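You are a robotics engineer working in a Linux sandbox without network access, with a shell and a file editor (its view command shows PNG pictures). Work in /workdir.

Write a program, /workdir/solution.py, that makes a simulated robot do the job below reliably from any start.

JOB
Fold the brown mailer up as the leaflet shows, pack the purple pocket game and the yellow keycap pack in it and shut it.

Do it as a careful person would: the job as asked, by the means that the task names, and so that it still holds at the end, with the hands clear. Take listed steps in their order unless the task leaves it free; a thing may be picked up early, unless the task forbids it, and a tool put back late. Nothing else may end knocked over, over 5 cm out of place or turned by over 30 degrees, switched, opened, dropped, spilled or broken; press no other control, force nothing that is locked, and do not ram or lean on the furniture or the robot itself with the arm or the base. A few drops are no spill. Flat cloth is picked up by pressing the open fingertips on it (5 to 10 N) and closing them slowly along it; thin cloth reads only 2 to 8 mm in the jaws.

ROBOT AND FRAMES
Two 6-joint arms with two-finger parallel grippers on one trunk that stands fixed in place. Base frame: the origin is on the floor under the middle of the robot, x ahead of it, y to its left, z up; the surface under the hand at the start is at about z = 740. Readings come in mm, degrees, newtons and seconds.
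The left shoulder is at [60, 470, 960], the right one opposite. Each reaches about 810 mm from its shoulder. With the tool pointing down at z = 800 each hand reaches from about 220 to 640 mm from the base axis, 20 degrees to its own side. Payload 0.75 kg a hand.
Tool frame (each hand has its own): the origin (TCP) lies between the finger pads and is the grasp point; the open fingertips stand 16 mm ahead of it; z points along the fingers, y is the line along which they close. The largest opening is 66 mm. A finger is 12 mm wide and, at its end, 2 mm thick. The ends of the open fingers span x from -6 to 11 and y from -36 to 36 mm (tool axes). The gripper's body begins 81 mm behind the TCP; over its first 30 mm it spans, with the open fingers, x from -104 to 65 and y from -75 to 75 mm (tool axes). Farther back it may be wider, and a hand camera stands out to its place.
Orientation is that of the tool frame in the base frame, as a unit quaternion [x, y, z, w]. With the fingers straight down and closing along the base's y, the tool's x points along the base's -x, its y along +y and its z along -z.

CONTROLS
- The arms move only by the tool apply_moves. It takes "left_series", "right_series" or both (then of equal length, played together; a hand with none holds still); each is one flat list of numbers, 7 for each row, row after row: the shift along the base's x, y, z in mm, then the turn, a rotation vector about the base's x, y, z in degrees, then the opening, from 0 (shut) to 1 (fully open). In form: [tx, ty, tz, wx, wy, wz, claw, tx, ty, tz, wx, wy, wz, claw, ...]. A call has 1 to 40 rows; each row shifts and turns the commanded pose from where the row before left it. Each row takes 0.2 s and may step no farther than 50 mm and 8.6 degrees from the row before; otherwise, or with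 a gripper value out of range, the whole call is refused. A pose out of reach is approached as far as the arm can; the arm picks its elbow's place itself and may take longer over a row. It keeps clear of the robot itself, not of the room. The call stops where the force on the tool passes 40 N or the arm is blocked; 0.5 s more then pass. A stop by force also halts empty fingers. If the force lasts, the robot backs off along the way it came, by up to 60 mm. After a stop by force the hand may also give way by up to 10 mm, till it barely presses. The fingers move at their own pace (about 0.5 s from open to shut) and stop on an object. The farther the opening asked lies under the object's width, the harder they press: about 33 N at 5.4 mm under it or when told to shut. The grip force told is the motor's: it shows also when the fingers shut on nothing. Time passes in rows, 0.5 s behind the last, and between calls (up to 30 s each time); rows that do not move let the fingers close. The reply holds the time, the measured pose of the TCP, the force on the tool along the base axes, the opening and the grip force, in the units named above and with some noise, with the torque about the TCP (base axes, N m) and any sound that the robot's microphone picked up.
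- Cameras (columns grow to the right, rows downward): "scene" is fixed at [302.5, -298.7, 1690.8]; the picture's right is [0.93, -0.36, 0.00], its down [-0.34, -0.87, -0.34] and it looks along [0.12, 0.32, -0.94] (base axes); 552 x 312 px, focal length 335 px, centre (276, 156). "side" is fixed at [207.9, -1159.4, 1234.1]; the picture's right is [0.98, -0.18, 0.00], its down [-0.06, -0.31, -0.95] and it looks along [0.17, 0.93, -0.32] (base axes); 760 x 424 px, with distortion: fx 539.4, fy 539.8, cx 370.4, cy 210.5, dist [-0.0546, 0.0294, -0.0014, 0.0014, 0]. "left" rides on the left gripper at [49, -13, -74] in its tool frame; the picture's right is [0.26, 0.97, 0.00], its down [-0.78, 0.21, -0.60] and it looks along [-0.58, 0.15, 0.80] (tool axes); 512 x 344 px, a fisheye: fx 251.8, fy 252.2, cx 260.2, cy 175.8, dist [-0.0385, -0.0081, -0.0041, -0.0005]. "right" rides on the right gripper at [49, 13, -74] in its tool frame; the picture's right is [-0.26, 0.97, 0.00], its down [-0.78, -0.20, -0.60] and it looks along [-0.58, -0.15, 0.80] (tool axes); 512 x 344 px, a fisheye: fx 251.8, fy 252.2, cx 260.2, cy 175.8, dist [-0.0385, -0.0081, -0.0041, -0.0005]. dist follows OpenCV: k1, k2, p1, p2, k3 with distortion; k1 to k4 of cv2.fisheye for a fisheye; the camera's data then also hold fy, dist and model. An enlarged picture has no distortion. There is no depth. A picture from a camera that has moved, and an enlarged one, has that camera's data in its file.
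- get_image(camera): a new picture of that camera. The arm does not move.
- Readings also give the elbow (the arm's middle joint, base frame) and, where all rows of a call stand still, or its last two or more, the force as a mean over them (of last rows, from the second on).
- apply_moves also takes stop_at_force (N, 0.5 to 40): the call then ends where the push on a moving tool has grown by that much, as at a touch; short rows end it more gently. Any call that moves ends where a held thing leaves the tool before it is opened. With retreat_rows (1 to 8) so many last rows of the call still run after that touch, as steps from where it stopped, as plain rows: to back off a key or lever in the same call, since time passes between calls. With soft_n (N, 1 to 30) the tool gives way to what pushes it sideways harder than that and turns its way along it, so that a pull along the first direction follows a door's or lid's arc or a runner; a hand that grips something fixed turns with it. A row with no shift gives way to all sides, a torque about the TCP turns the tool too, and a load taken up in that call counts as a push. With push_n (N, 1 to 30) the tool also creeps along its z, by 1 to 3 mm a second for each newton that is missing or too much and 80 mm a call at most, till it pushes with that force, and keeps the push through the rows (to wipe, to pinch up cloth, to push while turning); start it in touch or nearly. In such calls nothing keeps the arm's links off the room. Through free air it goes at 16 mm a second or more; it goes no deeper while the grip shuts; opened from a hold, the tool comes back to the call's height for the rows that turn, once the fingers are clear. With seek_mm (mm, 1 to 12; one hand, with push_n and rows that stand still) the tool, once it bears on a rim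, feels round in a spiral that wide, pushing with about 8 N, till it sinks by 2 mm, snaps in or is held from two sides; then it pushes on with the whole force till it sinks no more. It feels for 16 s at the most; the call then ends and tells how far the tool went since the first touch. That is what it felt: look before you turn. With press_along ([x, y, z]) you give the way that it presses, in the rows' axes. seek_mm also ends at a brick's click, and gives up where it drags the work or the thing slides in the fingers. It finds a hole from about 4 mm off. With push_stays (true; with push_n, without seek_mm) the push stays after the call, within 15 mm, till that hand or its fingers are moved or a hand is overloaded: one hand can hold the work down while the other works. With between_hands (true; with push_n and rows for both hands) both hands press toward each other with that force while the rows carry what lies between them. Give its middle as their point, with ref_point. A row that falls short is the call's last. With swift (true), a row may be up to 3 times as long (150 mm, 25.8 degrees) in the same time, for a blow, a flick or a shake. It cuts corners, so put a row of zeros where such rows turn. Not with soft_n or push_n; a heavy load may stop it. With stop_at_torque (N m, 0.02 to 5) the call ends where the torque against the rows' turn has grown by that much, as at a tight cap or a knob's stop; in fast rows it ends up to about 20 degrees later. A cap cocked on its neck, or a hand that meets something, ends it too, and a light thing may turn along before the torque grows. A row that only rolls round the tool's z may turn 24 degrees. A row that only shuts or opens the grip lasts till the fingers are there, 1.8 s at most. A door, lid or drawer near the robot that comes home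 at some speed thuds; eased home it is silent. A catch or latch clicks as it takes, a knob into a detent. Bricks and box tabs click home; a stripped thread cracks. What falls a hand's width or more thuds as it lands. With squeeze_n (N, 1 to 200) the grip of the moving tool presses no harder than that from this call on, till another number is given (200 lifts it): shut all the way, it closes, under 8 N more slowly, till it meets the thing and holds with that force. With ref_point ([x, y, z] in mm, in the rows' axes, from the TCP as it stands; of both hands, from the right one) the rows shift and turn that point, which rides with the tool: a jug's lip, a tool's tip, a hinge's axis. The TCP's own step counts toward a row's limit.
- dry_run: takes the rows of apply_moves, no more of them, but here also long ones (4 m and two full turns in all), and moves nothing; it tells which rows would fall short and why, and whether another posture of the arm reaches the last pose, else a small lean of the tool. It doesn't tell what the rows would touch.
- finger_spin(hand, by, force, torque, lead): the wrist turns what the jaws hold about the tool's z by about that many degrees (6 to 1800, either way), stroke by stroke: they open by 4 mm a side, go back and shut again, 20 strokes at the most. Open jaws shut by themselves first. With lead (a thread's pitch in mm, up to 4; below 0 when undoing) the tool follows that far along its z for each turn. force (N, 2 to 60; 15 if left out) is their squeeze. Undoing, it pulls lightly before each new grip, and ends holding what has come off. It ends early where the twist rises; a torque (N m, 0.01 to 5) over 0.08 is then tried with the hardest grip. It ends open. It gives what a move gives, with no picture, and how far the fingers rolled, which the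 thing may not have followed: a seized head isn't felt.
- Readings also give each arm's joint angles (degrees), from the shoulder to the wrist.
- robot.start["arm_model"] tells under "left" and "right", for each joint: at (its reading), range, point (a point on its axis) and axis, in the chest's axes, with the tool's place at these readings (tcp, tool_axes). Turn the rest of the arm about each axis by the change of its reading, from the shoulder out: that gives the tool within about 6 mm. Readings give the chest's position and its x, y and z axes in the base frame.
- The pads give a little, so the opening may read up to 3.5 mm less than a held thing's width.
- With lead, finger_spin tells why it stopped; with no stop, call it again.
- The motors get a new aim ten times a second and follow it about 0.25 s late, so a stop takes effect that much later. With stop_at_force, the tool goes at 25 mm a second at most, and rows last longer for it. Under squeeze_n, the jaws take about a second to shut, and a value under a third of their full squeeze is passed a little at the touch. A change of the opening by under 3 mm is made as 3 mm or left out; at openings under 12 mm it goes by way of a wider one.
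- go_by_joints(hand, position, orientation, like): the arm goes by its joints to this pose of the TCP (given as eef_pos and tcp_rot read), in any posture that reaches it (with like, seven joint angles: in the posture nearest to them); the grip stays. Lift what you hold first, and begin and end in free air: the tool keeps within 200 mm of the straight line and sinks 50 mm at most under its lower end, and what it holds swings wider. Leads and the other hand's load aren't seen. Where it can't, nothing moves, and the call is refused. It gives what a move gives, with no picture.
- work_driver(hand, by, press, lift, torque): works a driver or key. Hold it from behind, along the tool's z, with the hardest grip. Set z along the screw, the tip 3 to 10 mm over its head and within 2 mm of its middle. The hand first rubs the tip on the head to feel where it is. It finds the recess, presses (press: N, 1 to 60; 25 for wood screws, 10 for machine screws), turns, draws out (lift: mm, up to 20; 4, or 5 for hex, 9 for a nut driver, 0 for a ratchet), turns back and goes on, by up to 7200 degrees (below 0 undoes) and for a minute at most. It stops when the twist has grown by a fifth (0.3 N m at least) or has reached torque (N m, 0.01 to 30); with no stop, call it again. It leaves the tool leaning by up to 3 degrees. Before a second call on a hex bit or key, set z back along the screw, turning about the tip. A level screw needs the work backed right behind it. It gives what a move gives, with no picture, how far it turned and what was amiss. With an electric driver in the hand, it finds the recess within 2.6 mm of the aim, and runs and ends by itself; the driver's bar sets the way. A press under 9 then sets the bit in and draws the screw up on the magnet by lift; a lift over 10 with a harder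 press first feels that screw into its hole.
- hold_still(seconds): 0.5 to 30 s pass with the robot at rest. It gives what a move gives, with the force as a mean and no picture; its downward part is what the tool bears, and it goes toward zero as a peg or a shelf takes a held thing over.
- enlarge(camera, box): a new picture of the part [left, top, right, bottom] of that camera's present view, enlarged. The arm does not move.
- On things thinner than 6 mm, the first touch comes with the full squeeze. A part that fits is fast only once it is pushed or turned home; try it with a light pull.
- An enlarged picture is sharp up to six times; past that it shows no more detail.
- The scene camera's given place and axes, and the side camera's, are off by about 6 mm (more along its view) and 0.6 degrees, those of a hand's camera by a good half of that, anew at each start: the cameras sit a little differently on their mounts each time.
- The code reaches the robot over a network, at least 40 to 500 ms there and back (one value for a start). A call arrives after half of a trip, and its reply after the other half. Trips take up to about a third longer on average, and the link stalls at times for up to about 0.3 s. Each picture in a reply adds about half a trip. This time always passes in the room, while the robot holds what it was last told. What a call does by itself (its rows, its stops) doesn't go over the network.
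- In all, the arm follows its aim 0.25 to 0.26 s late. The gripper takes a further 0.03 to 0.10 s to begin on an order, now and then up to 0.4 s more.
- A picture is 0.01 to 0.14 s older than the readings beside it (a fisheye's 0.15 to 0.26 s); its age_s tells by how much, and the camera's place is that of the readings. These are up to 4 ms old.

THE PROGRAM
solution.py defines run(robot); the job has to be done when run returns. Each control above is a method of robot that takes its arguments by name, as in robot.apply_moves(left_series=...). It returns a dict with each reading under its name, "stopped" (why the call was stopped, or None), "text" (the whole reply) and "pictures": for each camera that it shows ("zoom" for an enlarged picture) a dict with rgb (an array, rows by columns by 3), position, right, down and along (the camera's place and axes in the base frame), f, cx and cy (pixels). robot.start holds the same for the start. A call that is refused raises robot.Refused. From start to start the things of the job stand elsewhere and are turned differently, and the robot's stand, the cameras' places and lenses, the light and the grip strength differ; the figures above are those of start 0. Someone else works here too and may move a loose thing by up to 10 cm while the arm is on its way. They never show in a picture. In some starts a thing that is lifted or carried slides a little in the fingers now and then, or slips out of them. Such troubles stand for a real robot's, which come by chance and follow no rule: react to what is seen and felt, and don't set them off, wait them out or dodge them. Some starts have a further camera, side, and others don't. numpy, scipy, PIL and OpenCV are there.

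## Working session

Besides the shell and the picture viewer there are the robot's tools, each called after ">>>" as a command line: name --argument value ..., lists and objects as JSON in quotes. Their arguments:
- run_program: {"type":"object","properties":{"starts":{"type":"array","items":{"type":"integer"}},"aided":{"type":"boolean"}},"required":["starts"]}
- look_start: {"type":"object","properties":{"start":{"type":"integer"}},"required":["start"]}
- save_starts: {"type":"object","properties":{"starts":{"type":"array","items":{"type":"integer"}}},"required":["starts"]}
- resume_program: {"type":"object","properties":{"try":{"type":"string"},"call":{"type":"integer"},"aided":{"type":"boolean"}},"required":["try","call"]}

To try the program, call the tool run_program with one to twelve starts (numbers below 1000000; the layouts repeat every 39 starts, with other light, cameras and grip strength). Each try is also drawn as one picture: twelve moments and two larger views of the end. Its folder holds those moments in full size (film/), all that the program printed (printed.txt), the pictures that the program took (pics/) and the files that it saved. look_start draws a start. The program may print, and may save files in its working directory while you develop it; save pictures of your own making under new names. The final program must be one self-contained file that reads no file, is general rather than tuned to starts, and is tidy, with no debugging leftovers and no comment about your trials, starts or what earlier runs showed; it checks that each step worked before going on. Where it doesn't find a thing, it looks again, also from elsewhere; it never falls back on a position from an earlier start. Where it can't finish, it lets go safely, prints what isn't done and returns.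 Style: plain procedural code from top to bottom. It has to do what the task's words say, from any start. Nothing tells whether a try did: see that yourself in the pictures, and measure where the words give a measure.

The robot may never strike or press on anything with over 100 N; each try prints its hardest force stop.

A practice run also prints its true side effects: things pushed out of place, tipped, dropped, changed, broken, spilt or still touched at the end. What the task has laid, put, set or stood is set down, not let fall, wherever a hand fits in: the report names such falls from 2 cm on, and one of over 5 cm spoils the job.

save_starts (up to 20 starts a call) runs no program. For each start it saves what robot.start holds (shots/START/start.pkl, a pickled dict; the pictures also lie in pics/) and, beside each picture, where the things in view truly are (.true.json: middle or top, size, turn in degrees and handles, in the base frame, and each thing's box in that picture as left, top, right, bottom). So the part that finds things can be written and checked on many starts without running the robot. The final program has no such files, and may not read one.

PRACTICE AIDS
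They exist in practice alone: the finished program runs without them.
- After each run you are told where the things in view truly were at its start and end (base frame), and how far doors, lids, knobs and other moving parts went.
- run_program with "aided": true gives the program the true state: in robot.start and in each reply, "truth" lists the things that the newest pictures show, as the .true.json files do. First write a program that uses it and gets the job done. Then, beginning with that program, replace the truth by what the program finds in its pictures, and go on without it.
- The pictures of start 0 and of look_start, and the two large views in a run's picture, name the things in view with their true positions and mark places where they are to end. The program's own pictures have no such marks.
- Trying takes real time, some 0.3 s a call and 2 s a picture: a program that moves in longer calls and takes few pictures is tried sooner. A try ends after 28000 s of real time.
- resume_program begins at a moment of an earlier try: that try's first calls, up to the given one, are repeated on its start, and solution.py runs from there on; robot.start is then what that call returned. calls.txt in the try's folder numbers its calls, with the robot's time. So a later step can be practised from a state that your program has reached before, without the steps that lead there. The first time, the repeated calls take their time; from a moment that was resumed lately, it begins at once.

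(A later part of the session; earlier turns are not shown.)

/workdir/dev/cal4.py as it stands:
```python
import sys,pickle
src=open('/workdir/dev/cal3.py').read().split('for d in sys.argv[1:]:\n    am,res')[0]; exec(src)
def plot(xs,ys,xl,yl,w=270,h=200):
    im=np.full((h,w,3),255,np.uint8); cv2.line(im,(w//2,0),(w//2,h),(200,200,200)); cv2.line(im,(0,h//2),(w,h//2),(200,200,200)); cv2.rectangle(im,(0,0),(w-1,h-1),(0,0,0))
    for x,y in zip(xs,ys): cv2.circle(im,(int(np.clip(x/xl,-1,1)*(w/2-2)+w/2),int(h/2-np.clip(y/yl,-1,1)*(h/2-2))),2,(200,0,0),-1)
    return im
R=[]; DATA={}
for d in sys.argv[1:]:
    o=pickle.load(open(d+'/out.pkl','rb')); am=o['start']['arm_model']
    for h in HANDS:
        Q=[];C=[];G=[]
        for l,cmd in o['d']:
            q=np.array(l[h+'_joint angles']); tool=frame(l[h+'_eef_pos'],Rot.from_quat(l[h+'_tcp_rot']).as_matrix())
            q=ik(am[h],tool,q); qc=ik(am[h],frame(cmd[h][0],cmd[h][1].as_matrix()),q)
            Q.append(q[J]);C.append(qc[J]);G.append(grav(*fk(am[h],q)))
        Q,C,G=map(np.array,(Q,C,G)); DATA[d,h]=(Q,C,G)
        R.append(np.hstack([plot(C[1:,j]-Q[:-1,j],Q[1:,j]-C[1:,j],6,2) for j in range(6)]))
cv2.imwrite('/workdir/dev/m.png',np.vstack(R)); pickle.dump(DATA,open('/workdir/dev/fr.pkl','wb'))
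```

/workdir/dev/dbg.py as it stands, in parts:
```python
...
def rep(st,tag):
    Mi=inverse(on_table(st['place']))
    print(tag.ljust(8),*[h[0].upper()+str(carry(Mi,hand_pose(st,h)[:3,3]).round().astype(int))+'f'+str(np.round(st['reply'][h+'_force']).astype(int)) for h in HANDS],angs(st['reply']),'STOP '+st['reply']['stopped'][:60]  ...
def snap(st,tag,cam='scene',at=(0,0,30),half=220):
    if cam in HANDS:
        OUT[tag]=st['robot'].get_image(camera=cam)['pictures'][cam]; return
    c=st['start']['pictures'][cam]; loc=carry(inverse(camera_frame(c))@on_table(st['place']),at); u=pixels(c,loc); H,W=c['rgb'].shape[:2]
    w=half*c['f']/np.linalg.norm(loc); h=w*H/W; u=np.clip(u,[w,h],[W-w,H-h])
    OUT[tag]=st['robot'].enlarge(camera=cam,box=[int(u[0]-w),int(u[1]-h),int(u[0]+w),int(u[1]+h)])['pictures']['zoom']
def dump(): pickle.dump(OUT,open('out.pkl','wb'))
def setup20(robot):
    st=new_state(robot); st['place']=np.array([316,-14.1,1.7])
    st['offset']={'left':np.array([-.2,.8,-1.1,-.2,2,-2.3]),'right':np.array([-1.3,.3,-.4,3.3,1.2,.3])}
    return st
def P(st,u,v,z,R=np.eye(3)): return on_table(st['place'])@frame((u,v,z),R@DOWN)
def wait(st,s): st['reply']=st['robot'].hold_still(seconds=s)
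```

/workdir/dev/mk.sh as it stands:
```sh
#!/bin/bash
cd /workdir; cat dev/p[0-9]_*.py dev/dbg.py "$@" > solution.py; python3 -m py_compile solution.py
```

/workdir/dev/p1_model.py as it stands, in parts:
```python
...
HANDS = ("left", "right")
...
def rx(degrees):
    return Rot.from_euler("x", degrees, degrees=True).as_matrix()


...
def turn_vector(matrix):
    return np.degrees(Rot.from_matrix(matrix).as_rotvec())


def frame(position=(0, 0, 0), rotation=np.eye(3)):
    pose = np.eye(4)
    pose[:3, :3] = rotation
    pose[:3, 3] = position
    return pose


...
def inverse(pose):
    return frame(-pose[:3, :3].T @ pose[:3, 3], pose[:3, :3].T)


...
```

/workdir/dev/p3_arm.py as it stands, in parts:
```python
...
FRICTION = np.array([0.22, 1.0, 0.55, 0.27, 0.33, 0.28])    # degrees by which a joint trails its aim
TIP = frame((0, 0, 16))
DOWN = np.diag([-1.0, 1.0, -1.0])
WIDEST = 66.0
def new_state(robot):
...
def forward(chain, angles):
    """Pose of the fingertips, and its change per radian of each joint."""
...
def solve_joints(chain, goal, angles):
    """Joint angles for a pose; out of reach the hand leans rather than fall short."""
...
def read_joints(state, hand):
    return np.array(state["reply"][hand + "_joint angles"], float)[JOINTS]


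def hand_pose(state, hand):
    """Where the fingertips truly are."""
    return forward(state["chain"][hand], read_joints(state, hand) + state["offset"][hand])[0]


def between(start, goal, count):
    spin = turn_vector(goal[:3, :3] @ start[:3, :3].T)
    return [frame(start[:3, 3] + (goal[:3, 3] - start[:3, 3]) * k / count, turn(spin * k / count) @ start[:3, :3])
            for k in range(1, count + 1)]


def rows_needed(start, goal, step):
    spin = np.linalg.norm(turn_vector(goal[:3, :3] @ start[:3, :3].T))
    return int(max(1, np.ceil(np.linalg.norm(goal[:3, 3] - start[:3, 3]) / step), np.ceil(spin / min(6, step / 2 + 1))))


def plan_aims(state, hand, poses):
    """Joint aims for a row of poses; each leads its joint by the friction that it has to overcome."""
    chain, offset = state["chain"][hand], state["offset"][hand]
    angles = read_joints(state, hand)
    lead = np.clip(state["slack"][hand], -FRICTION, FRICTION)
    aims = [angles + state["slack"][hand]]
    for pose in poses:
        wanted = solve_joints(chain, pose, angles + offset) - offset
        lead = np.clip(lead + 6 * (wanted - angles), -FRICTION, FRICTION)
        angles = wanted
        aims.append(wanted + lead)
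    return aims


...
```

>>> run_program --starts '[20]' --aided true

```text
start 20: the program ran to its end; ended at 57 s after 20 calls; force stops 1, the hardest at 40 N; side effects: mailer is still touched; picture: runs/009_start20/film.png
truly, at the start (base frame, mm): brown mailer middle [316.0, -14.0, 741.0], turned -88.0 degrees; purple pocket game middle [437.0, 232.0, 748.0], turned 35.0 degrees; brown mailer inside top [320.0, -14.0, 743.0], turned -88.0 degrees; yellow keycap pack middle [402.0, -379.0, 748.0], turned -41.0 degrees; brown mailer left outer wall middle [313.0, 98.0, 741.0], turned to -0.0 degrees (shut 90.0, open 0.0); brown mailer left wall top middle [312.0, 130.0, 741.0], turned to 0.0 degrees (shut 90.0, open 0.0); brown mailer left inner wall middle [311.0, 161.0, 741.0], turned to 0.0 degrees (shut 90.0, open 0.0); brown mailer left back ear middle [392.0, 91.0, 741.0], turned to 0.0 degrees (shut 90.0, open 0.0); brown mailer right inner wall middle [321.0, -189.0, 741.0], turned to 0.0 degrees (shut 90.0, open 0.0); brown mailer left front ear middle [233.0, 86.0, 741.0], turned to -0.0 degrees (shut 90.0, open 0.0); brown mailer right wall top middle [320.0, -158.0, 741.0], turned to 0.0 degrees (shut 90.0, open 0.0); brown mailer right back ear middle [399.0, -115.0, 741.0], turned to 0.0 degrees (shut 90.0, open 0.0); brown mailer back wall middle [397.0, -12.0, 741.0], turned to -0.0 degrees (shut 90.0, open 0.0); brown mailer left lid wing middle [474.0, 83.0, 741.0], turned to 0.0 degrees (shut 90.0, open 0.0); brown mailer right outer wall middle [319.0, -126.0, 741.0], turned to -0.0 degrees (shut 90.0, open 0.0); brown mailer right lid wing middle [480.0, -102.0, 741.0], turned to 0.0 degrees (shut 90.0,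 open 0.0)
truly, at the end (base frame, mm): brown mailer middle [320.0, -13.0, 741.0], turned -89.0 degrees; purple pocket game middle [437.0, 232.0, 748.0], turned 35.0 degrees; brown mailer inside top [324.0, -13.0, 743.0], turned -89.0 degrees; yellow keycap pack middle [402.0, -379.0, 748.0], turned -41.0 degrees; brown mailer right inner wall middle [324.0, -188.0, 742.0], turned to -0.0 degrees (shut 90.0, open 0.0); brown mailer right wall top middle [323.0, -157.0, 742.0], turned to -0.1 degrees (shut 90.0, open 0.0); brown mailer left outer wall middle [317.0, 99.0, 742.0], turned to 0.0 degrees (shut 90.0, open 0.0); brown mailer right outer wall middle [322.0, -125.0, 742.0], turned to 0.0 degrees (shut 90.0, open 0.0); brown mailer back wall middle [401.0, -11.0, 742.0], turned to 0.0 degrees (shut 90.0, open 0.0); brown mailer left back ear middle [397.0, 91.0, 742.0], turned to 0.0 degrees (shut 90.0, open 0.0); brown mailer left wall top middle [316.0, 130.0, 742.0], turned to -0.0 degrees (shut 90.0, open 0.0); brown mailer front wall middle [239.0, -15.0, 742.0], turned to 0.1 degrees (shut 90.0, open 0.0); brown mailer left front ear middle [238.0, 87.0, 742.0], turned to 0.0 degrees (shut 90.0, open 0.0); brown mailer right front ear middle [243.0, -118.0, 742.0], turned to -0.0 degrees (shut 90.0, open 0.0); brown mailer right back ear middle [402.0, -114.0, 742.0], turned to 0.0 degrees (shut 90.0, open 0.0); brown mailer left inner wall middle [316.0, 162.0, 742.0], turned to -0.0 degrees (shut 90.0, open 0.0)
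truly, parts that move: brown mailer left outer wall turns from 90 (shut) to 0 (open) degrees: -0 at the start, -0 to 0.1 on the way, 0 at the end; brown mailer left wall top turns from 90 (shut) to 0 (open) degrees: 0 at the start, 0 to 0 on the way, -0 at the end; brown mailer left inner wall turns from 90 (shut) to 0 (open) degrees: 0 at the start, 0 to 0 on the way, -0 at the end; brown mailer left back ear turns from 90 (shut) to 0 (open) degrees: 0 at the start, 0 to 0 on the way, 0 at the end; brown mailer right inner wall turns from 90 (shut) to 0 (open) degrees: 0 at the start, 0 to 0 on the way, -0 at the end; brown mailer left front ear turns from 90 (shut) to 0 (open) degrees: -0 at the start, -0 to -0 on the way, 0 at the end; brown mailer right wall top turns from 90 (shut) to 0 (open) degrees: 0 at the start, -0.1 to 0 on the way, -0.1 at the end; brown mailer right back ear turns from 90 (shut) to 0 (open) degrees: 0 at the start, 0 to 0 on the way, 0 at the end
above    L[-5 56 32]f[-3  4  2] R[  -2 -224   41]f[-4 -2  5] [16] [316 -14 741] 2.0 t0  
near     L[ 2 48  6]f[-3  5  3] R[   1 -226    5]f[-5 -1  5] [16] [316 -14 741] 2.0 t0  
press0   L[ 1 49  2]f[ 3 -3  7] R[   1 -226    5]f[-3 -2  4] [16] [316 -14 741] 2.0 t0  
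[ 0.17  1.31  0.3  -0.07  0.24 -0.  ]
press-5  L[ 1 48  2]f[-4  7 11] R[   1 -226    5]f[-4  0  4] [16] [316 -15 741] 2.0 t0  
[-0.15  1.76 -0.54  0.48  0.   -0.72]
press-10 L[ 5 44  2]f[-5  7 16] R[   2 -226    5]f[-3 -1  5] [16] [319 -19 741] 2.0 t0  
[-0.07  2.22 -0.41 -0.2   0.07 -0.29]
down     L[ 5 44  1]f[-4  7 16] R[   0 -224    0]f[ -8 -11  19] [16] [319 -19 741] 2.0 t0  
in       L[ 5 44  1]f[0 0 4] R[   4 -214    0]f[1 1 1] [16] [320 -19 741] 2.0 t0  STOP stopped in row 10 (right hand): the force on the tool passed
5        L[ 5 44  1]f[1 0 1] R[  -3 -198    6]f[ 5  2 -6] [16] [320 -13 741] 1.0 t0  
15       L[ 5 44  1]f[1 0 0] R[  -1 -192   27]f[ 1  0 -6] [16] [320 -13 741] 1.0 t0  
25       L[ 5 44  1]f[0 0 1] R[   1 -175   39]f[-1 -1 -5] [16] [320 -13 741] 1.0 t0  
45       L[ 5 44  1]f[1 0 1] R[   0 -119   31]f[-4 -4  3] [16] [320 -13 741] 1.0 t0  
back     L[ 5 44  1]f[0 0 1] R[  -2 -154   10]f[1 2 2] [16] [320 -13 741] 1.0 t0  
90       L[ 5 44  1]f[1 0 0] R[  2 -83  44]f[-4 -4  3] [16] [320 -13 741] 1.0 t0  
back     L[ 5 44  2]f[1 1 0] R[  -4 -160   20]f[0 1 3] [16] [320 -13 741] 1.0 t0  
5s       L[ 6 43  2]f[0 0 0] R[  -5 -160   20]f[0 0 2] [16] [320 -13 741] 1.0 t0  
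25s      L[ 6 43  2]f[0 0 1] R[  -7 -162   17]f[1 0 2] [16] [320 -13 741] 1.0 t0
```

```bash
cd /workdir
cat > dev/cal5.py <<'E'
import sys,pickle
src=open('/workdir/dev/cal4.py').read().split('R=[]; DATA')[0]; exec(src)
from scipy.optimize import least_squares
DATA=pickle.load(open('/workdir/dev/fr.pkl','rb')); R=[]
for (d,h),(Q,C,G) in DATA.items():
    o=pickle.load(open(d+'/out.pkl','rb')); am=o['start']['arm_model'][h]
    Js=[];Ws=[]
    for l,cmd in o['d']:
        F,ax=fk(am,l[h+'_joint angles']); Js.append(np.array([np.r_[np.cross(a,F[:3,3]-p)/1000,a] for p,a in ax])); Ws.append(np.r_[l[h+'_force'],l[h+'_wrist_torque']])
    Js=np.array(Js);Ws=np.array(Ws);Tq=np.einsum('nij,nj->ni',Js,Ws); E=np.radians(Q-C)
    dT=np.diff(Tq,axis=0); dE=np.diff(E,axis=0)
    if h=='left': 
        print(np.corrcoef(dT.T,dE.T)[:6,6:].round(1))
    print(h,[ '%.0f/%.0f'%((dT[:,j]@dE[:,j])/(dE[:,j]@dE[:,j]),(dT[:,j]@dT[:,j])/(dE[:,j]@dT[:,j])) for j in range(6)], Tq.std(0).round(2))
    A=np.diff(np.c_[E[:,:3]],axis=0)
    print(np.linalg.lstsq(A,dT,rcond=None)[0].T.round(0).tolist())
E
python3 dev/cal5.py
```

```text
[[ 0.4 -0.8  0.7 -0.1 -0.4 -0. ]
 [-0.   0.2  0.3  0.1 -0.2 -0.2]
 [ 0.2 -0.8  0.9  0.  -0.5 -0.1]
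 [-0.1  0.6 -0.7 -0.   0.3  0.1]
 [ 0.2 -0.9  0.8 -0.  -0.5 -0. ]
 [-0.1 -0.1  0.2  0.3 -0.2  0.1]]
left ['65/336', '9/239', '186/235', '-1/-1344', '-63/-293', '0/68'] [0.58 0.6  1.61 0.27 0.94 0.03]
[[37.0, -27.0, 18.0], [5.0, 44.0, 72.0], [3.0, -44.0, 132.0], [6.0, 4.0, -19.0], [2.0, -46.0, 43.0], [-1.0, -0.0, 1.0]]
right ['36/290', '6/473', '178/257', '-0/-276', '-25/-263', '-0/-41'] [0.45 0.61 1.9  0.17 1.   0.04]
[[38.0, -10.0, 11.0], [25.0, 38.0, 75.0], [47.0, -38.0, 148.0], [8.0, 4.0, -2.0], [17.0, -32.0, 56.0], [-4.0, -0.0, 0.0]]
[[ 0.3 -0.7  0.6  0.  -0.3 -0.1]
 [ 0.   0.1  0.5  0.  -0.1 -0. ]
 [ 0.1 -0.7  0.8  0.1 -0.4 -0.2]
 [ 0.2  0.2 -0.6 -0.1  0.1  0.1]
 [ 0.2 -0.8  0.8  0.1 -0.4 -0.1]
 [-0.   0.2 -0.2 -0.   0.3  0.1]]
left ['35/388', '4/620', '175/250', '-1/-180', '-46/-354', '0/19'] [0.56 0.5  2.01 0.2  1.23 0.03]
[[26.0, -19.0, 23.0], [23.0, 35.0, 70.0], [31.0, -36.0, 141.0], [7.0, -2.0, -15.0], [11.0, -45.0, 51.0], [-0.0, 0.0, -1.0]]
right ['24/1302', '33/137', '182/240', '-1/-303', '-41/-305', '0/30'] [0.65 0.88 1.6  0.32 0.89 0.04]
[[-4.0, -16.0, 52.0], [4.0, 59.0, 85.0], [-30.0, -12.0, 175.0], [12.0, -1.0, -35.0], [-26.0, -39.0, 54.0], [-1.0, 0.0, -0.0]]
```

```bash
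cd /workdir; cat > dev/t.py <<'E'
import pickle
exec(open('/workdir/dev/p1_model.py').read()+open('/workdir/dev/p3_arm.py').read())
class R: start=pickle.load(open('/workdir/shots/20/start.pkl','rb'))
st=new_state(R); K=np.array([43,265,227,78,37,10.4])
np.set_printoptions(suppress=True,precision=2)
for h,p,Rm in(('left',(315,36,743),rx(-15)),('right',(322,-238,740),rx(40)),('right',(322,-238,740),rx(10))):
    q=solve_joints(st['chain'][h],frame(p,Rm@DOWN),read_joints(st,h)); T,J=forward(st['chain'][h],q)
    Jp=J[:3]/1000; C=Jp@np.diag(1/K)@Jp.T*1000
    print(q,T[:3,3]); print(C, np.linalg.solve(C,[0,0,10]), np.linalg.solve(C,[0,10,0]))
    for ax in range(3):
        F=np.eye(3)[ax]*10; print(np.degrees(Jp.T@F/K))
E
python3 dev/t.py
```

```text
[56.02 39.17 93.56 14.44 35.63 45.06] [315.  36. 743.]
[[ 5.4   1.63  0.64]
 [ 1.63  2.83 -0.93]
 [ 0.64 -0.93  1.31]] [-3.73  6.8  14.2 ] [-3.08  7.54  6.8 ]
[-5.78 -0.26 -0.58 -0.65 -2.36  0.  ]
[-3.4   0.39  0.86 -0.63  2.29  0.01]
[ 0.   -1.09 -0.67  0.17 -0.61 -0.  ]
[ 19.6   28.85 135.44  89.94  37.29 -65.08] [ 322. -238.  740.]
[[ 2.62 -1.37  0.24]
 [-1.37  2.35  0.7 ]
 [ 0.24  0.7   0.91]] [ -7.61 -10.85  21.32] [  7.08  11.67 -10.85]
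[-3.09 -0.45 -1.08  0.87 -1.41  0.  ]
[ 3.49 -0.16 -0.38  0.31  2.32 -0.  ]
[ 0.   -0.7  -0.32  0.26  1.95 -0.  ]
[ 36.61  23.56 126.05  18.85  25.65  19.86] [ 322. -238.  740.]
[[ 3.12 -0.5   0.59]
 [-0.5   2.24  0.43]
 [ 0.59  0.43  0.6 ]] [-6.21 -6.64 27.53] [ 2.23  6.22 -6.64]
[-3.09 -0.38 -0.95 -0.23 -3.14  0.  ]
[ 3.49 -0.28 -0.71  0.63 -1.12 -0.  ]
[ 0.   -0.75 -0.44  0.11 -0.2  -0.  ]
```

```bash
cd /workdir; cat > dev/cal5.py <<'E'
import sys,pickle
src=open('/workdir/dev/cal4.py').read().split('R=[]; DATA')[0]; exec(src)
DATA=pickle.load(open('/workdir/dev/fr.pkl','rb')); K=np.array([43,265,227,78,37,10.4])
for (d,h),(Q,C,G) in DATA.items():
    o=pickle.load(open(d+'/out.pkl','rb')); am=o['start']['arm_model'][h]
    Js=[];Ws=[]
    for l,cmd in o['d']:
        F,ax=fk(am,l[h+'_joint angles']); Js.append(np.array([np.r_[np.cross(a,F[:3,3]-p)/1000,a] for p,a in ax])); Ws.append(np.r_[l[h+'_force'],l[h+'_wrist_torque']])
    Js=np.array(Js);Ws=np.array(Ws); E=np.radians(Q-C); E-=np.median(E,0)
    small=np.abs(np.diff(C,axis=0)).max(1)<8
    for lam in(0.3,1,2,3,10):
        Pd=np.array([np.linalg.solve(J.T@J+np.diag([1e-4]*3+[lam]*3),J.T@(K*e)) for J,e in zip(Js,E)])
        dP=np.diff(Pd,axis=0)[small]; dW=np.diff(Ws,axis=0)[small]
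        print(h[0],lam,((dP*dW).sum(0)/(dP*dP).sum(0)).round(2),(dW-dP).std(0).round(2),dW.std(0).round(2) if lam==10 else '')
    if h=='right': break
E
python3 dev/cal5.py
```

```text
l 0.3 [0.5  0.42 0.22 0.06 0.08 0.07] [4.61 4.81 5.88 0.72 1.19 0.84] 
l 1 [0.65 0.47 0.2  0.12 0.16 0.13] [2.88 4.07 6.33 0.31 0.55 0.41] 
l 2 [0.74 0.48 0.2  0.2  0.27 0.21] [2.4  3.86 6.5  0.17 0.3  0.24] 
l 3 [0.77 0.49 0.19 0.28 0.39 0.29] [2.27 3.8  6.56 0.13 0.21 0.18] 
l 10 [0.84 0.5  0.19 0.82 1.14 0.79] [2.17 3.71 6.66 0.08 0.12 0.1 ] [4.61 3.64 1.97 0.09 0.16 0.12]
r 0.3 [0.47 0.4  0.14 0.09 0.09 0.07] [4.73 5.25 6.17 0.91 1.12 0.59] 
r 1 [0.58 0.44 0.11 0.2  0.19 0.12] [3.31 4.54 6.97 0.4  0.52 0.34] 
r 2 [0.63 0.45 0.1  0.35 0.32 0.16] [2.8  4.34 7.31 0.22 0.29 0.22] 
r 3 [0.66 0.46 0.1  0.5  0.44 0.2 ] [2.62 4.28 7.45 0.16 0.21 0.17] 
r 10 [0.7  0.46 0.09 1.51 1.29 0.47] [2.36 4.18 7.68 0.13 0.15 0.1 ] [4.27 3.77 1.82 0.16 0.19 0.1 ]
```

```bash
cd /workdir; cat > dev/cal5.py <<'E'
import sys,pickle
src=open('/workdir/dev/cal4.py').read().split('R=[]; DATA')[0]; exec(src)
DATA=pickle.load(open('/workdir/dev/fr.pkl','rb')); K=np.array([43,265,227,78,37,10.4])
for (d,h),(Q,C,G) in DATA.items():
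    o=pickle.load(open(d+'/out.pkl','rb')); am=o['start']['arm_model'][h]
    Js=[];Ws=[]
    for l,cmd in o['d']:
        F,ax=fk(am,l[h+'_joint angles']); Js.append(np.array([np.r_[np.cross(a,F[:3,3]-p)/1000,a] for p,a in ax])); Ws.append(np.r_[l[h+'_force'],l[h+'_wrist_torque']])
    Js=np.array(Js);Ws=np.array(Ws); E=np.radians(Q-C); E-=np.median(E,0)
    small=np.abs(np.diff(C,axis=0)).max(1)<8
    for lam in(1,4,11,25,100):
        B=np.array([np.linalg.solve(J.T@J+np.diag([1e-4]*3+[lam]*3),J.T*(K*e)) for J,e in zip(Js,E)])
        w=np.array([1,1,1,10,10,10.])
        dB=(np.diff(B,axis=0)[small]*w[:,None]).reshape(-1,6); dW=(np.diff(Ws,axis=0)[small]*w).ravel()
        s=np.linalg.lstsq(dB,dW,rcond=None)[0]
        print(h[0],lam,s.round(2),(dW-dB@s).reshape(-1,6).std(0).round(2))
    if h=='right': break
E
python3 dev/cal5.py
```

```text
l 1 [1.05 0.22 0.53 0.16 0.09 0.8 ] [2.54 1.75 1.18 1.12 1.62 1.55]
l 4 [1.81 0.23 0.87 0.72 1.8  3.21] [2.37 1.72 1.3  0.81 1.03 1.13]
l 11 [2.27 0.22 0.97 1.64 1.9  7.51] [2.39 1.8  1.35 0.81 1.26 0.99]
l 25 [ 2.43  0.21  0.99  2.13  1.59 11.01] [2.4  1.82 1.35 0.85 1.45 1.01]
l 100 [ 2.43  0.2   0.98  2.18  1.29 18.31] [2.42 1.83 1.35 0.89 1.56 1.1 ]
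r 1 [1.46 0.17 0.58 0.08 0.45 0.59] [2.14 1.78 1.54 1.5  1.65 1.24]
r 4 [1.28 0.17 0.99 0.52 2.55 3.12] [1.95 1.73 1.59 1.09 1.21 0.97]
r 11 [1.68 0.16 1.12 1.41 2.92 8.49] [2.   1.79 1.67 1.23 1.44 0.91]
r 25 [ 2.07  0.15  1.13  2.14  2.62 13.74] [2.02 1.78 1.71 1.42 1.66 0.9 ]
r 100 [ 2.1   0.15  1.11  2.24  2.26 19.94] [2.04 1.77 1.74 1.55 1.83 0.95]
```

```bash
cd /workdir
python3 - <<'E'
s=open('/workdir/dev/p3_arm.py').read()
a=s.index('def plan_aims')
s=s[:a]+'''def row(pose, opening=0.0, force=(0, 0, 0)):
    """A fingertip pose with the opening and the force that the tips are to put on what they touch."""
    return pose, opening, np.array(force, float)


def plan_aims(state, hand, path):
    """Joint aims for the rows: each leads its joint by its friction and by the force wanted."""
    chain, offset = state["chain"][hand], state["offset"][hand]
    angles = read_joints(state, hand)
    lead = np.zeros(6)
    aims = [angles + state["slack"][hand]]
    for pose, _, force in path:
        wanted = solve_joints(chain, pose, angles + offset) - offset
        lead = np.clip(lead + 6 * (wanted - angles), -FRICTION, FRICTION)
        angles = wanted
        load = np.degrees(forward(chain, angles + offset)[1][:3].T @ force / 1000 / STIFFNESS)
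        aims.append(wanted + lead + load)
    return aims + [aims[-1], aims[-1], angles + load], angles


def follow(state, paths, touching=(), **options):
    """Plays rows for one hand or both; a hand in touching may be held up by what it touches."""
    count = max(len(path) for path in paths.values())
    paths = {hand: list(path) + [path[-1]] * (count - len(path)) for hand, path in paths.items()}
    plans = {hand: plan_aims(state, hand, path) for hand, path in paths.items()}
    before = {hand: read_joints(state, hand) for hand in paths}
    tools = {hand: [forward(state["chain"][hand], aim)[0] @ inverse(TIP) for aim in plans[hand][0]] for hand in paths}
    rows = {hand: [] for hand in paths}
    for k in range(count + 3):
        steps = {hand: np.r_[tool[k + 1][:3, 3] - tool[k][:3, 3],
                             turn_vector(tool[k + 1][:3, :3] @ tool[k][:3, :3].T)] for hand, tool in tools.items()}
        parts = int(max(max(np.linalg.norm(s[:3]) / 48, np.linalg.norm(s[3:]) / 8.3) for s in steps.values())) + 1
        for hand, step in steps.items():
            rows[hand] += [[*(step / parts), np.clip(paths[hand][min(k, count - 1)][1] / WIDEST, 0, 1)]] * parts
    for first in range(0, len(rows[hand]), 40):
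        series = {hand + "_series": np.ravel(rows[hand][first:first + 40]).tolist() for hand in rows}
        state["reply"] = state["robot"].apply_moves(**series, **options)
        if state["reply"]["stopped"]:
            state["slack"] = {hand: np.zeros(6) for hand in HANDS}
            return False
    for hand, (aims, wanted) in plans.items():
        angles = read_joints(state, hand)
        state["slack"][hand] = aims[-1] - angles
        if hand not in touching and not paths[hand][-1][2].any():
            moved = np.abs(wanted - before[hand]) > 0.4
            state["slack"][hand] = np.clip((wanted - angles) * np.where(moved, 0.35, 0.8), -FRICTION, FRICTION)
        state["opening"][hand] = paths[hand][-1][1]
    return True


def route(state, hand, stops, step):
    """Rows from where the hand is through the stops, step mm apart."""
    pose, path = hand_pose(state, hand), []
    for goal, opening, force in stops:
        path += [(between_pose, opening, force) for between_pose in between(pose, goal, rows_needed(pose, goal, step))]
        pose = goal
    return path


def move(state, step=30, touching=(), **stops):
    return follow(state, {hand: route(state, hand, way, step) for hand, way in stops.items()}, touching)


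def press(state, **forces):
    """The hands stay where they are and push with these forces."""
    return follow(state, {hand: [row(hand_pose(state, hand), state["opening"][hand], force)]
                          for hand, force in forces.items()}, HANDS)
'''
s=s.replace('TIP = frame','STIFFNESS = np.array([43, 265, 227, 78, 37, 10.4])          # N m per radian\nTIP = frame')
open('/workdir/dev/p3_arm.py','w').write(s)
E
cat > dev/e5.py <<'E'
def run(robot):
    st=setup20(robot); p=lambda *a: P(st,*a)
    try:
        move(st,left=[row(p(0,420,260))],right=[row(p(0,-420,260))]); robot.get_image(camera='scene')
        RL=rx(-15); RR=rx(15)
        def B(u,v,z,R,w,F=(0,0,0),w2=None): return row(p(u,v,z,R)@frame((0,w/2,0)),w if w2 is None else w2,F)
        move(st,left=[row(p(0,50,40,RL))],right=[B(0,-209,40,RR,40)]); rep(st,'above')
        move(st,5,left=[row(p(0,50,12,RL))],right=[B(0,-209,12,RR,40)]); rep(st,'near')
        move(st,3,HANDS,left=[row(p(0,50,2,RL))],right=[B(0,-209,-1,RR,40)]); rep(st,'touch')
        press(st,left=(0,0,-15),right=(0,0,-4)); rep(st,'press')
        press(st,right=(0,0,0)); rep(st,'ease')
        H=hand_pose(st,'right')
        follow(st,{'right':[row(H,w) for w in (34,28,22,16,16)]},HANDS); rep(st,'shut')
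        def arc(a0,a1,r0,r1,n,F=(0,0,0),R=RR,w=16): return [B(0,-83-r*np.cos(np.radians(a)),2+r*np.sin(np.radians(a)),R,w,F) for a,r in zip(np.linspace(a0,a1,n+1)[1:],np.linspace(r0,r1,n+1)[1:])]
        follow(st,{'right':arc(0,5,119,119,5,(0,3,0))},HANDS); rep(st,'5')
        follow(st,{'right':arc(5,15,119,119,5,(0,3,0))},HANDS); rep(st,'15')
        snap(st,'a')
        follow(st,{'right':arc(15,30,119,119,6,(0,2,1))},HANDS); rep(st,'30')
        snap(st,'b')
        move(st,5,right=[B(0,-215,50,RR,0)]); rep(st,'off')
        move(st,8,right=[row(p(0,-215,5,rx(45)))]); rep(st,'low')
        def arc(a0,a1,r0,r1,n): return [row(p(0,-83-r*np.cos(np.radians(a)),2+r*np.sin(np.radians(a)),rx(45))) for a,r in zip(np.linspace(a0,a1,n+1)[1:],np.linspace(r0,r1,n+1)[1:])]
        follow(st,{'right':arc(2,10,130,90,8)+arc(10,45,90,50,8)}); rep(st,'45')
        follow(st,{'right':arc(45,10,50,60,6)}); rep(st,'back')
        follow(st,{'right':arc(10,90,60,45,12)}); rep(st,'90')
        snap(st,'c')
        move(st,8,right=[row(p(0,-160,20,rx(45)))]); rep(st,'back')
        wait(st,5); rep(st,'5s')
        wait(st,20); rep(st,'25s')
        snap(st,'d')
    finally: dump()
E
dev/mk.sh dev/e5.py
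```

```text
(no output)
```

>>> run_program --starts '[20]' --aided true

```text
start 20: the program ran to its end; ended at 70 s after 23 calls; force stops 0; side effects: mailer is still touched; picture: runs/010_start20/film.png
truly, at the start (base frame, mm): brown mailer middle [316.0, -14.0, 741.0], turned -88.0 degrees; purple pocket game middle [437.0, 232.0, 748.0], turned 35.0 degrees; brown mailer inside top [320.0, -14.0, 743.0], turned -88.0 degrees; yellow keycap pack middle [402.0, -379.0, 748.0], turned -41.0 degrees; brown mailer left outer wall middle [313.0, 98.0, 741.0], turned to -0.0 degrees (shut 90.0, open 0.0); brown mailer left wall top middle [312.0, 130.0, 741.0], turned to 0.0 degrees (shut 90.0, open 0.0); brown mailer left inner wall middle [311.0, 161.0, 741.0], turned to 0.0 degrees (shut 90.0, open 0.0); brown mailer left back ear middle [392.0, 91.0, 741.0], turned to 0.0 degrees (shut 90.0, open 0.0); brown mailer right inner wall middle [321.0, -189.0, 741.0], turned to 0.0 degrees (shut 90.0, open 0.0); brown mailer left front ear middle [233.0, 86.0, 741.0], turned to -0.0 degrees (shut 90.0, open 0.0); brown mailer right wall top middle [320.0, -158.0, 741.0], turned to 0.0 degrees (shut 90.0, open 0.0); brown mailer right back ear middle [399.0, -115.0, 741.0], turned to 0.0 degrees (shut 90.0, open 0.0); brown mailer back wall middle [397.0, -12.0, 741.0], turned to -0.0 degrees (shut 90.0, open 0.0); brown mailer left lid wing middle [474.0, 83.0, 741.0], turned to 0.0 degrees (shut 90.0, open 0.0); brown mailer right outer wall middle [319.0, -126.0, 741.0], turned to -0.0 degrees (shut 90.0, open 0.0); brown mailer right lid wing middle [480.0, -102.0, 741.0], turned to 0.0 degrees (shut 90.0, open 0.0)
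truly, at the end (base frame, mm): brown mailer middle [313.0, -10.0, 741.0], turned -88.0 degrees; purple pocket game middle [437.0, 232.0, 748.0], turned 35.0 degrees; brown mailer inside top [317.0, -10.0, 743.0], turned -88.0 degrees; yellow keycap pack middle [402.0, -379.0, 748.0], turned -41.0 degrees; brown mailer right inner wall middle [318.0, -185.0, 742.0], turned to -0.0 degrees (shut 90.0, open 0.0); brown mailer right wall top middle [317.0, -154.0, 742.0], turned to -0.0 degrees (shut 90.0, open 0.0); brown mailer left outer wall middle [310.0, 102.0, 742.0], turned to 0.0 degrees (shut 90.0, open 0.0); brown mailer right outer wall middle [316.0, -122.0, 742.0], turned to 0.0 degrees (shut 90.0, open 0.0); brown mailer left wall top middle [309.0, 134.0, 742.0], turned to -0.0 degrees (shut 90.0, open 0.0); brown mailer left back ear middle [389.0, 95.0, 742.0], turned to 0.0 degrees (shut 90.0, open 0.0); brown mailer left front ear middle [230.0, 91.0, 742.0], turned to 0.0 degrees (shut 90.0, open 0.0); brown mailer back wall middle [394.0, -8.0, 741.0], turned to 0.0 degrees (shut 90.0, open 0.0); brown mailer front wall middle [232.0, -12.0, 742.0], turned to 0.1 degrees (shut 90.0, open 0.0); brown mailer right back ear middle [396.0, -110.0, 742.0], turned to 0.2 degrees (shut 90.0, open 0.0); brown mailer right front ear middle [236.0, -115.0, 742.0], turned to -0.0 degrees (shut 90.0, open 0.0); brown mailer left inner wall middle [308.0, 165.0, 742.0], turned to -0.0 degrees (shut 90.0, open 0.0)
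truly, parts that move: brown mailer left outer wall turns from 90 (shut) to 0 (open) degrees: -0 at the start, -0 to -0 on the way, 0 at the end; brown mailer left wall top turns from 90 (shut) to 0 (open) degrees: 0 at the start, 0 to 0 on the way, -0 at the end; brown mailer left inner wall turns from 90 (shut) to 0 (open) degrees: 0 at the start, 0 to 0 on the way, -0 at the end; brown mailer left back ear turns from 90 (shut) to 0 (open) degrees: 0 at the start, 0 to 0 on the way, 0 at the end; brown mailer right inner wall turns from 90 (shut) to 0 (open) degrees: 0 at the start, 0 to 0 on the way, -0 at the end; brown mailer left front ear turns from 90 (shut) to 0 (open) degrees: -0 at the start, -0 to -0 on the way, 0 at the end; brown mailer right wall top turns from 90 (shut) to 0 (open) degrees: 0 at the start, 0 to 0 on the way, -0 at the end; brown mailer right back ear turns from 90 (shut) to 0 (open) degrees: 0 at the start, 0 to 0.2 on the way, 0.2 at the end
above    L[-4 55 34]f[ 1 -2  0] R[  -2 -189   44]f[0 2 0] [16] [316 -14 741] 2.0 t0  
near     L[ 0 51  9]f[ 1  0 -1] R[  -3 -193   17]f[-1 -1  0] [16] [316 -14 741] 2.0 t0  
touch    L[ 0 51  2]f[ 1 -1  0] R[   0 -190    5]f[-2 -1  0] [16] [316 -14 741] 2.0 t0  
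press    L[-2 54  1]f[ 6 -9  9] R[   0 -191    5]f[1 1 2] [16] [315 -13 741] 2.0 t0  
ease     L[-2 54  2]f[ 6 -8 10] R[  -1 -190    4]f[1 3 2] [16] [315 -12 741] 2.0 t0  
shut     L[-3 54  1]f[ 5 -9 11] R[  -1 -191    4]f[1 1 0] [16] [314 -12 741] 2.0 t0  
5        L[-3 54  1]f[ 5 -8 11] R[  -5 -190   12]f[-2 -2 -2] [16] [314 -12 741] 2.0 t0  
15       L[-3 55  2]f[ 5 -7 11] R[  -2 -185   35]f[4 3 0] [16] [314 -12 741] 2.0 t0  
30       L[-3 55  2]f[ 4 -6 10] R[  -2 -175   63]f[ 3  4 -2] [16] [314 -11 741] 2.0 t0  
off      L[-3 55  1]f[ 4 -6 10] R[  -2 -217   50]f[-4 -2 -2] [16] [314 -11 741] 2.0 t0  
low      L[-3 56  1]f[ 3 -6 10] R[   1 -216    7]f[-1  0 -1] [16] [314 -11 741] 2.0 t0  
45       L[-3 56  1]f[ 3 -4 11] R[   1 -118   35]f[-1  2  0] [16] [314 -11 741] 2.0 t0  
back     L[-3 56  2]f[ 2 -6 10] R[  -3 -143   12]f[-2 -1  0] [16] [313 -11 741] 2.0 t0  
90       L[-3 56  1]f[ 3 -4 10] R[  4 -82  46]f[ 0  2 -1] [16] [313 -11 741] 2.0 t0  
back     L[-3 56  1]f[ 1 -4 10] R[  -2 -161   21]f[ 0 -2  0] [16] [313 -10 741] 2.0 t0  
5s       L[-3 56  1]f[ 2 -3 11] R[  -1 -160   22]f[0 0 0] [16] [313 -10 741] 2.0 t0  
25s      L[-4 57  1]f[ 3 -2 11] R[   0 -160   22]f[0 0 0] [16] [313 -10 741] 2.0 t0
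```

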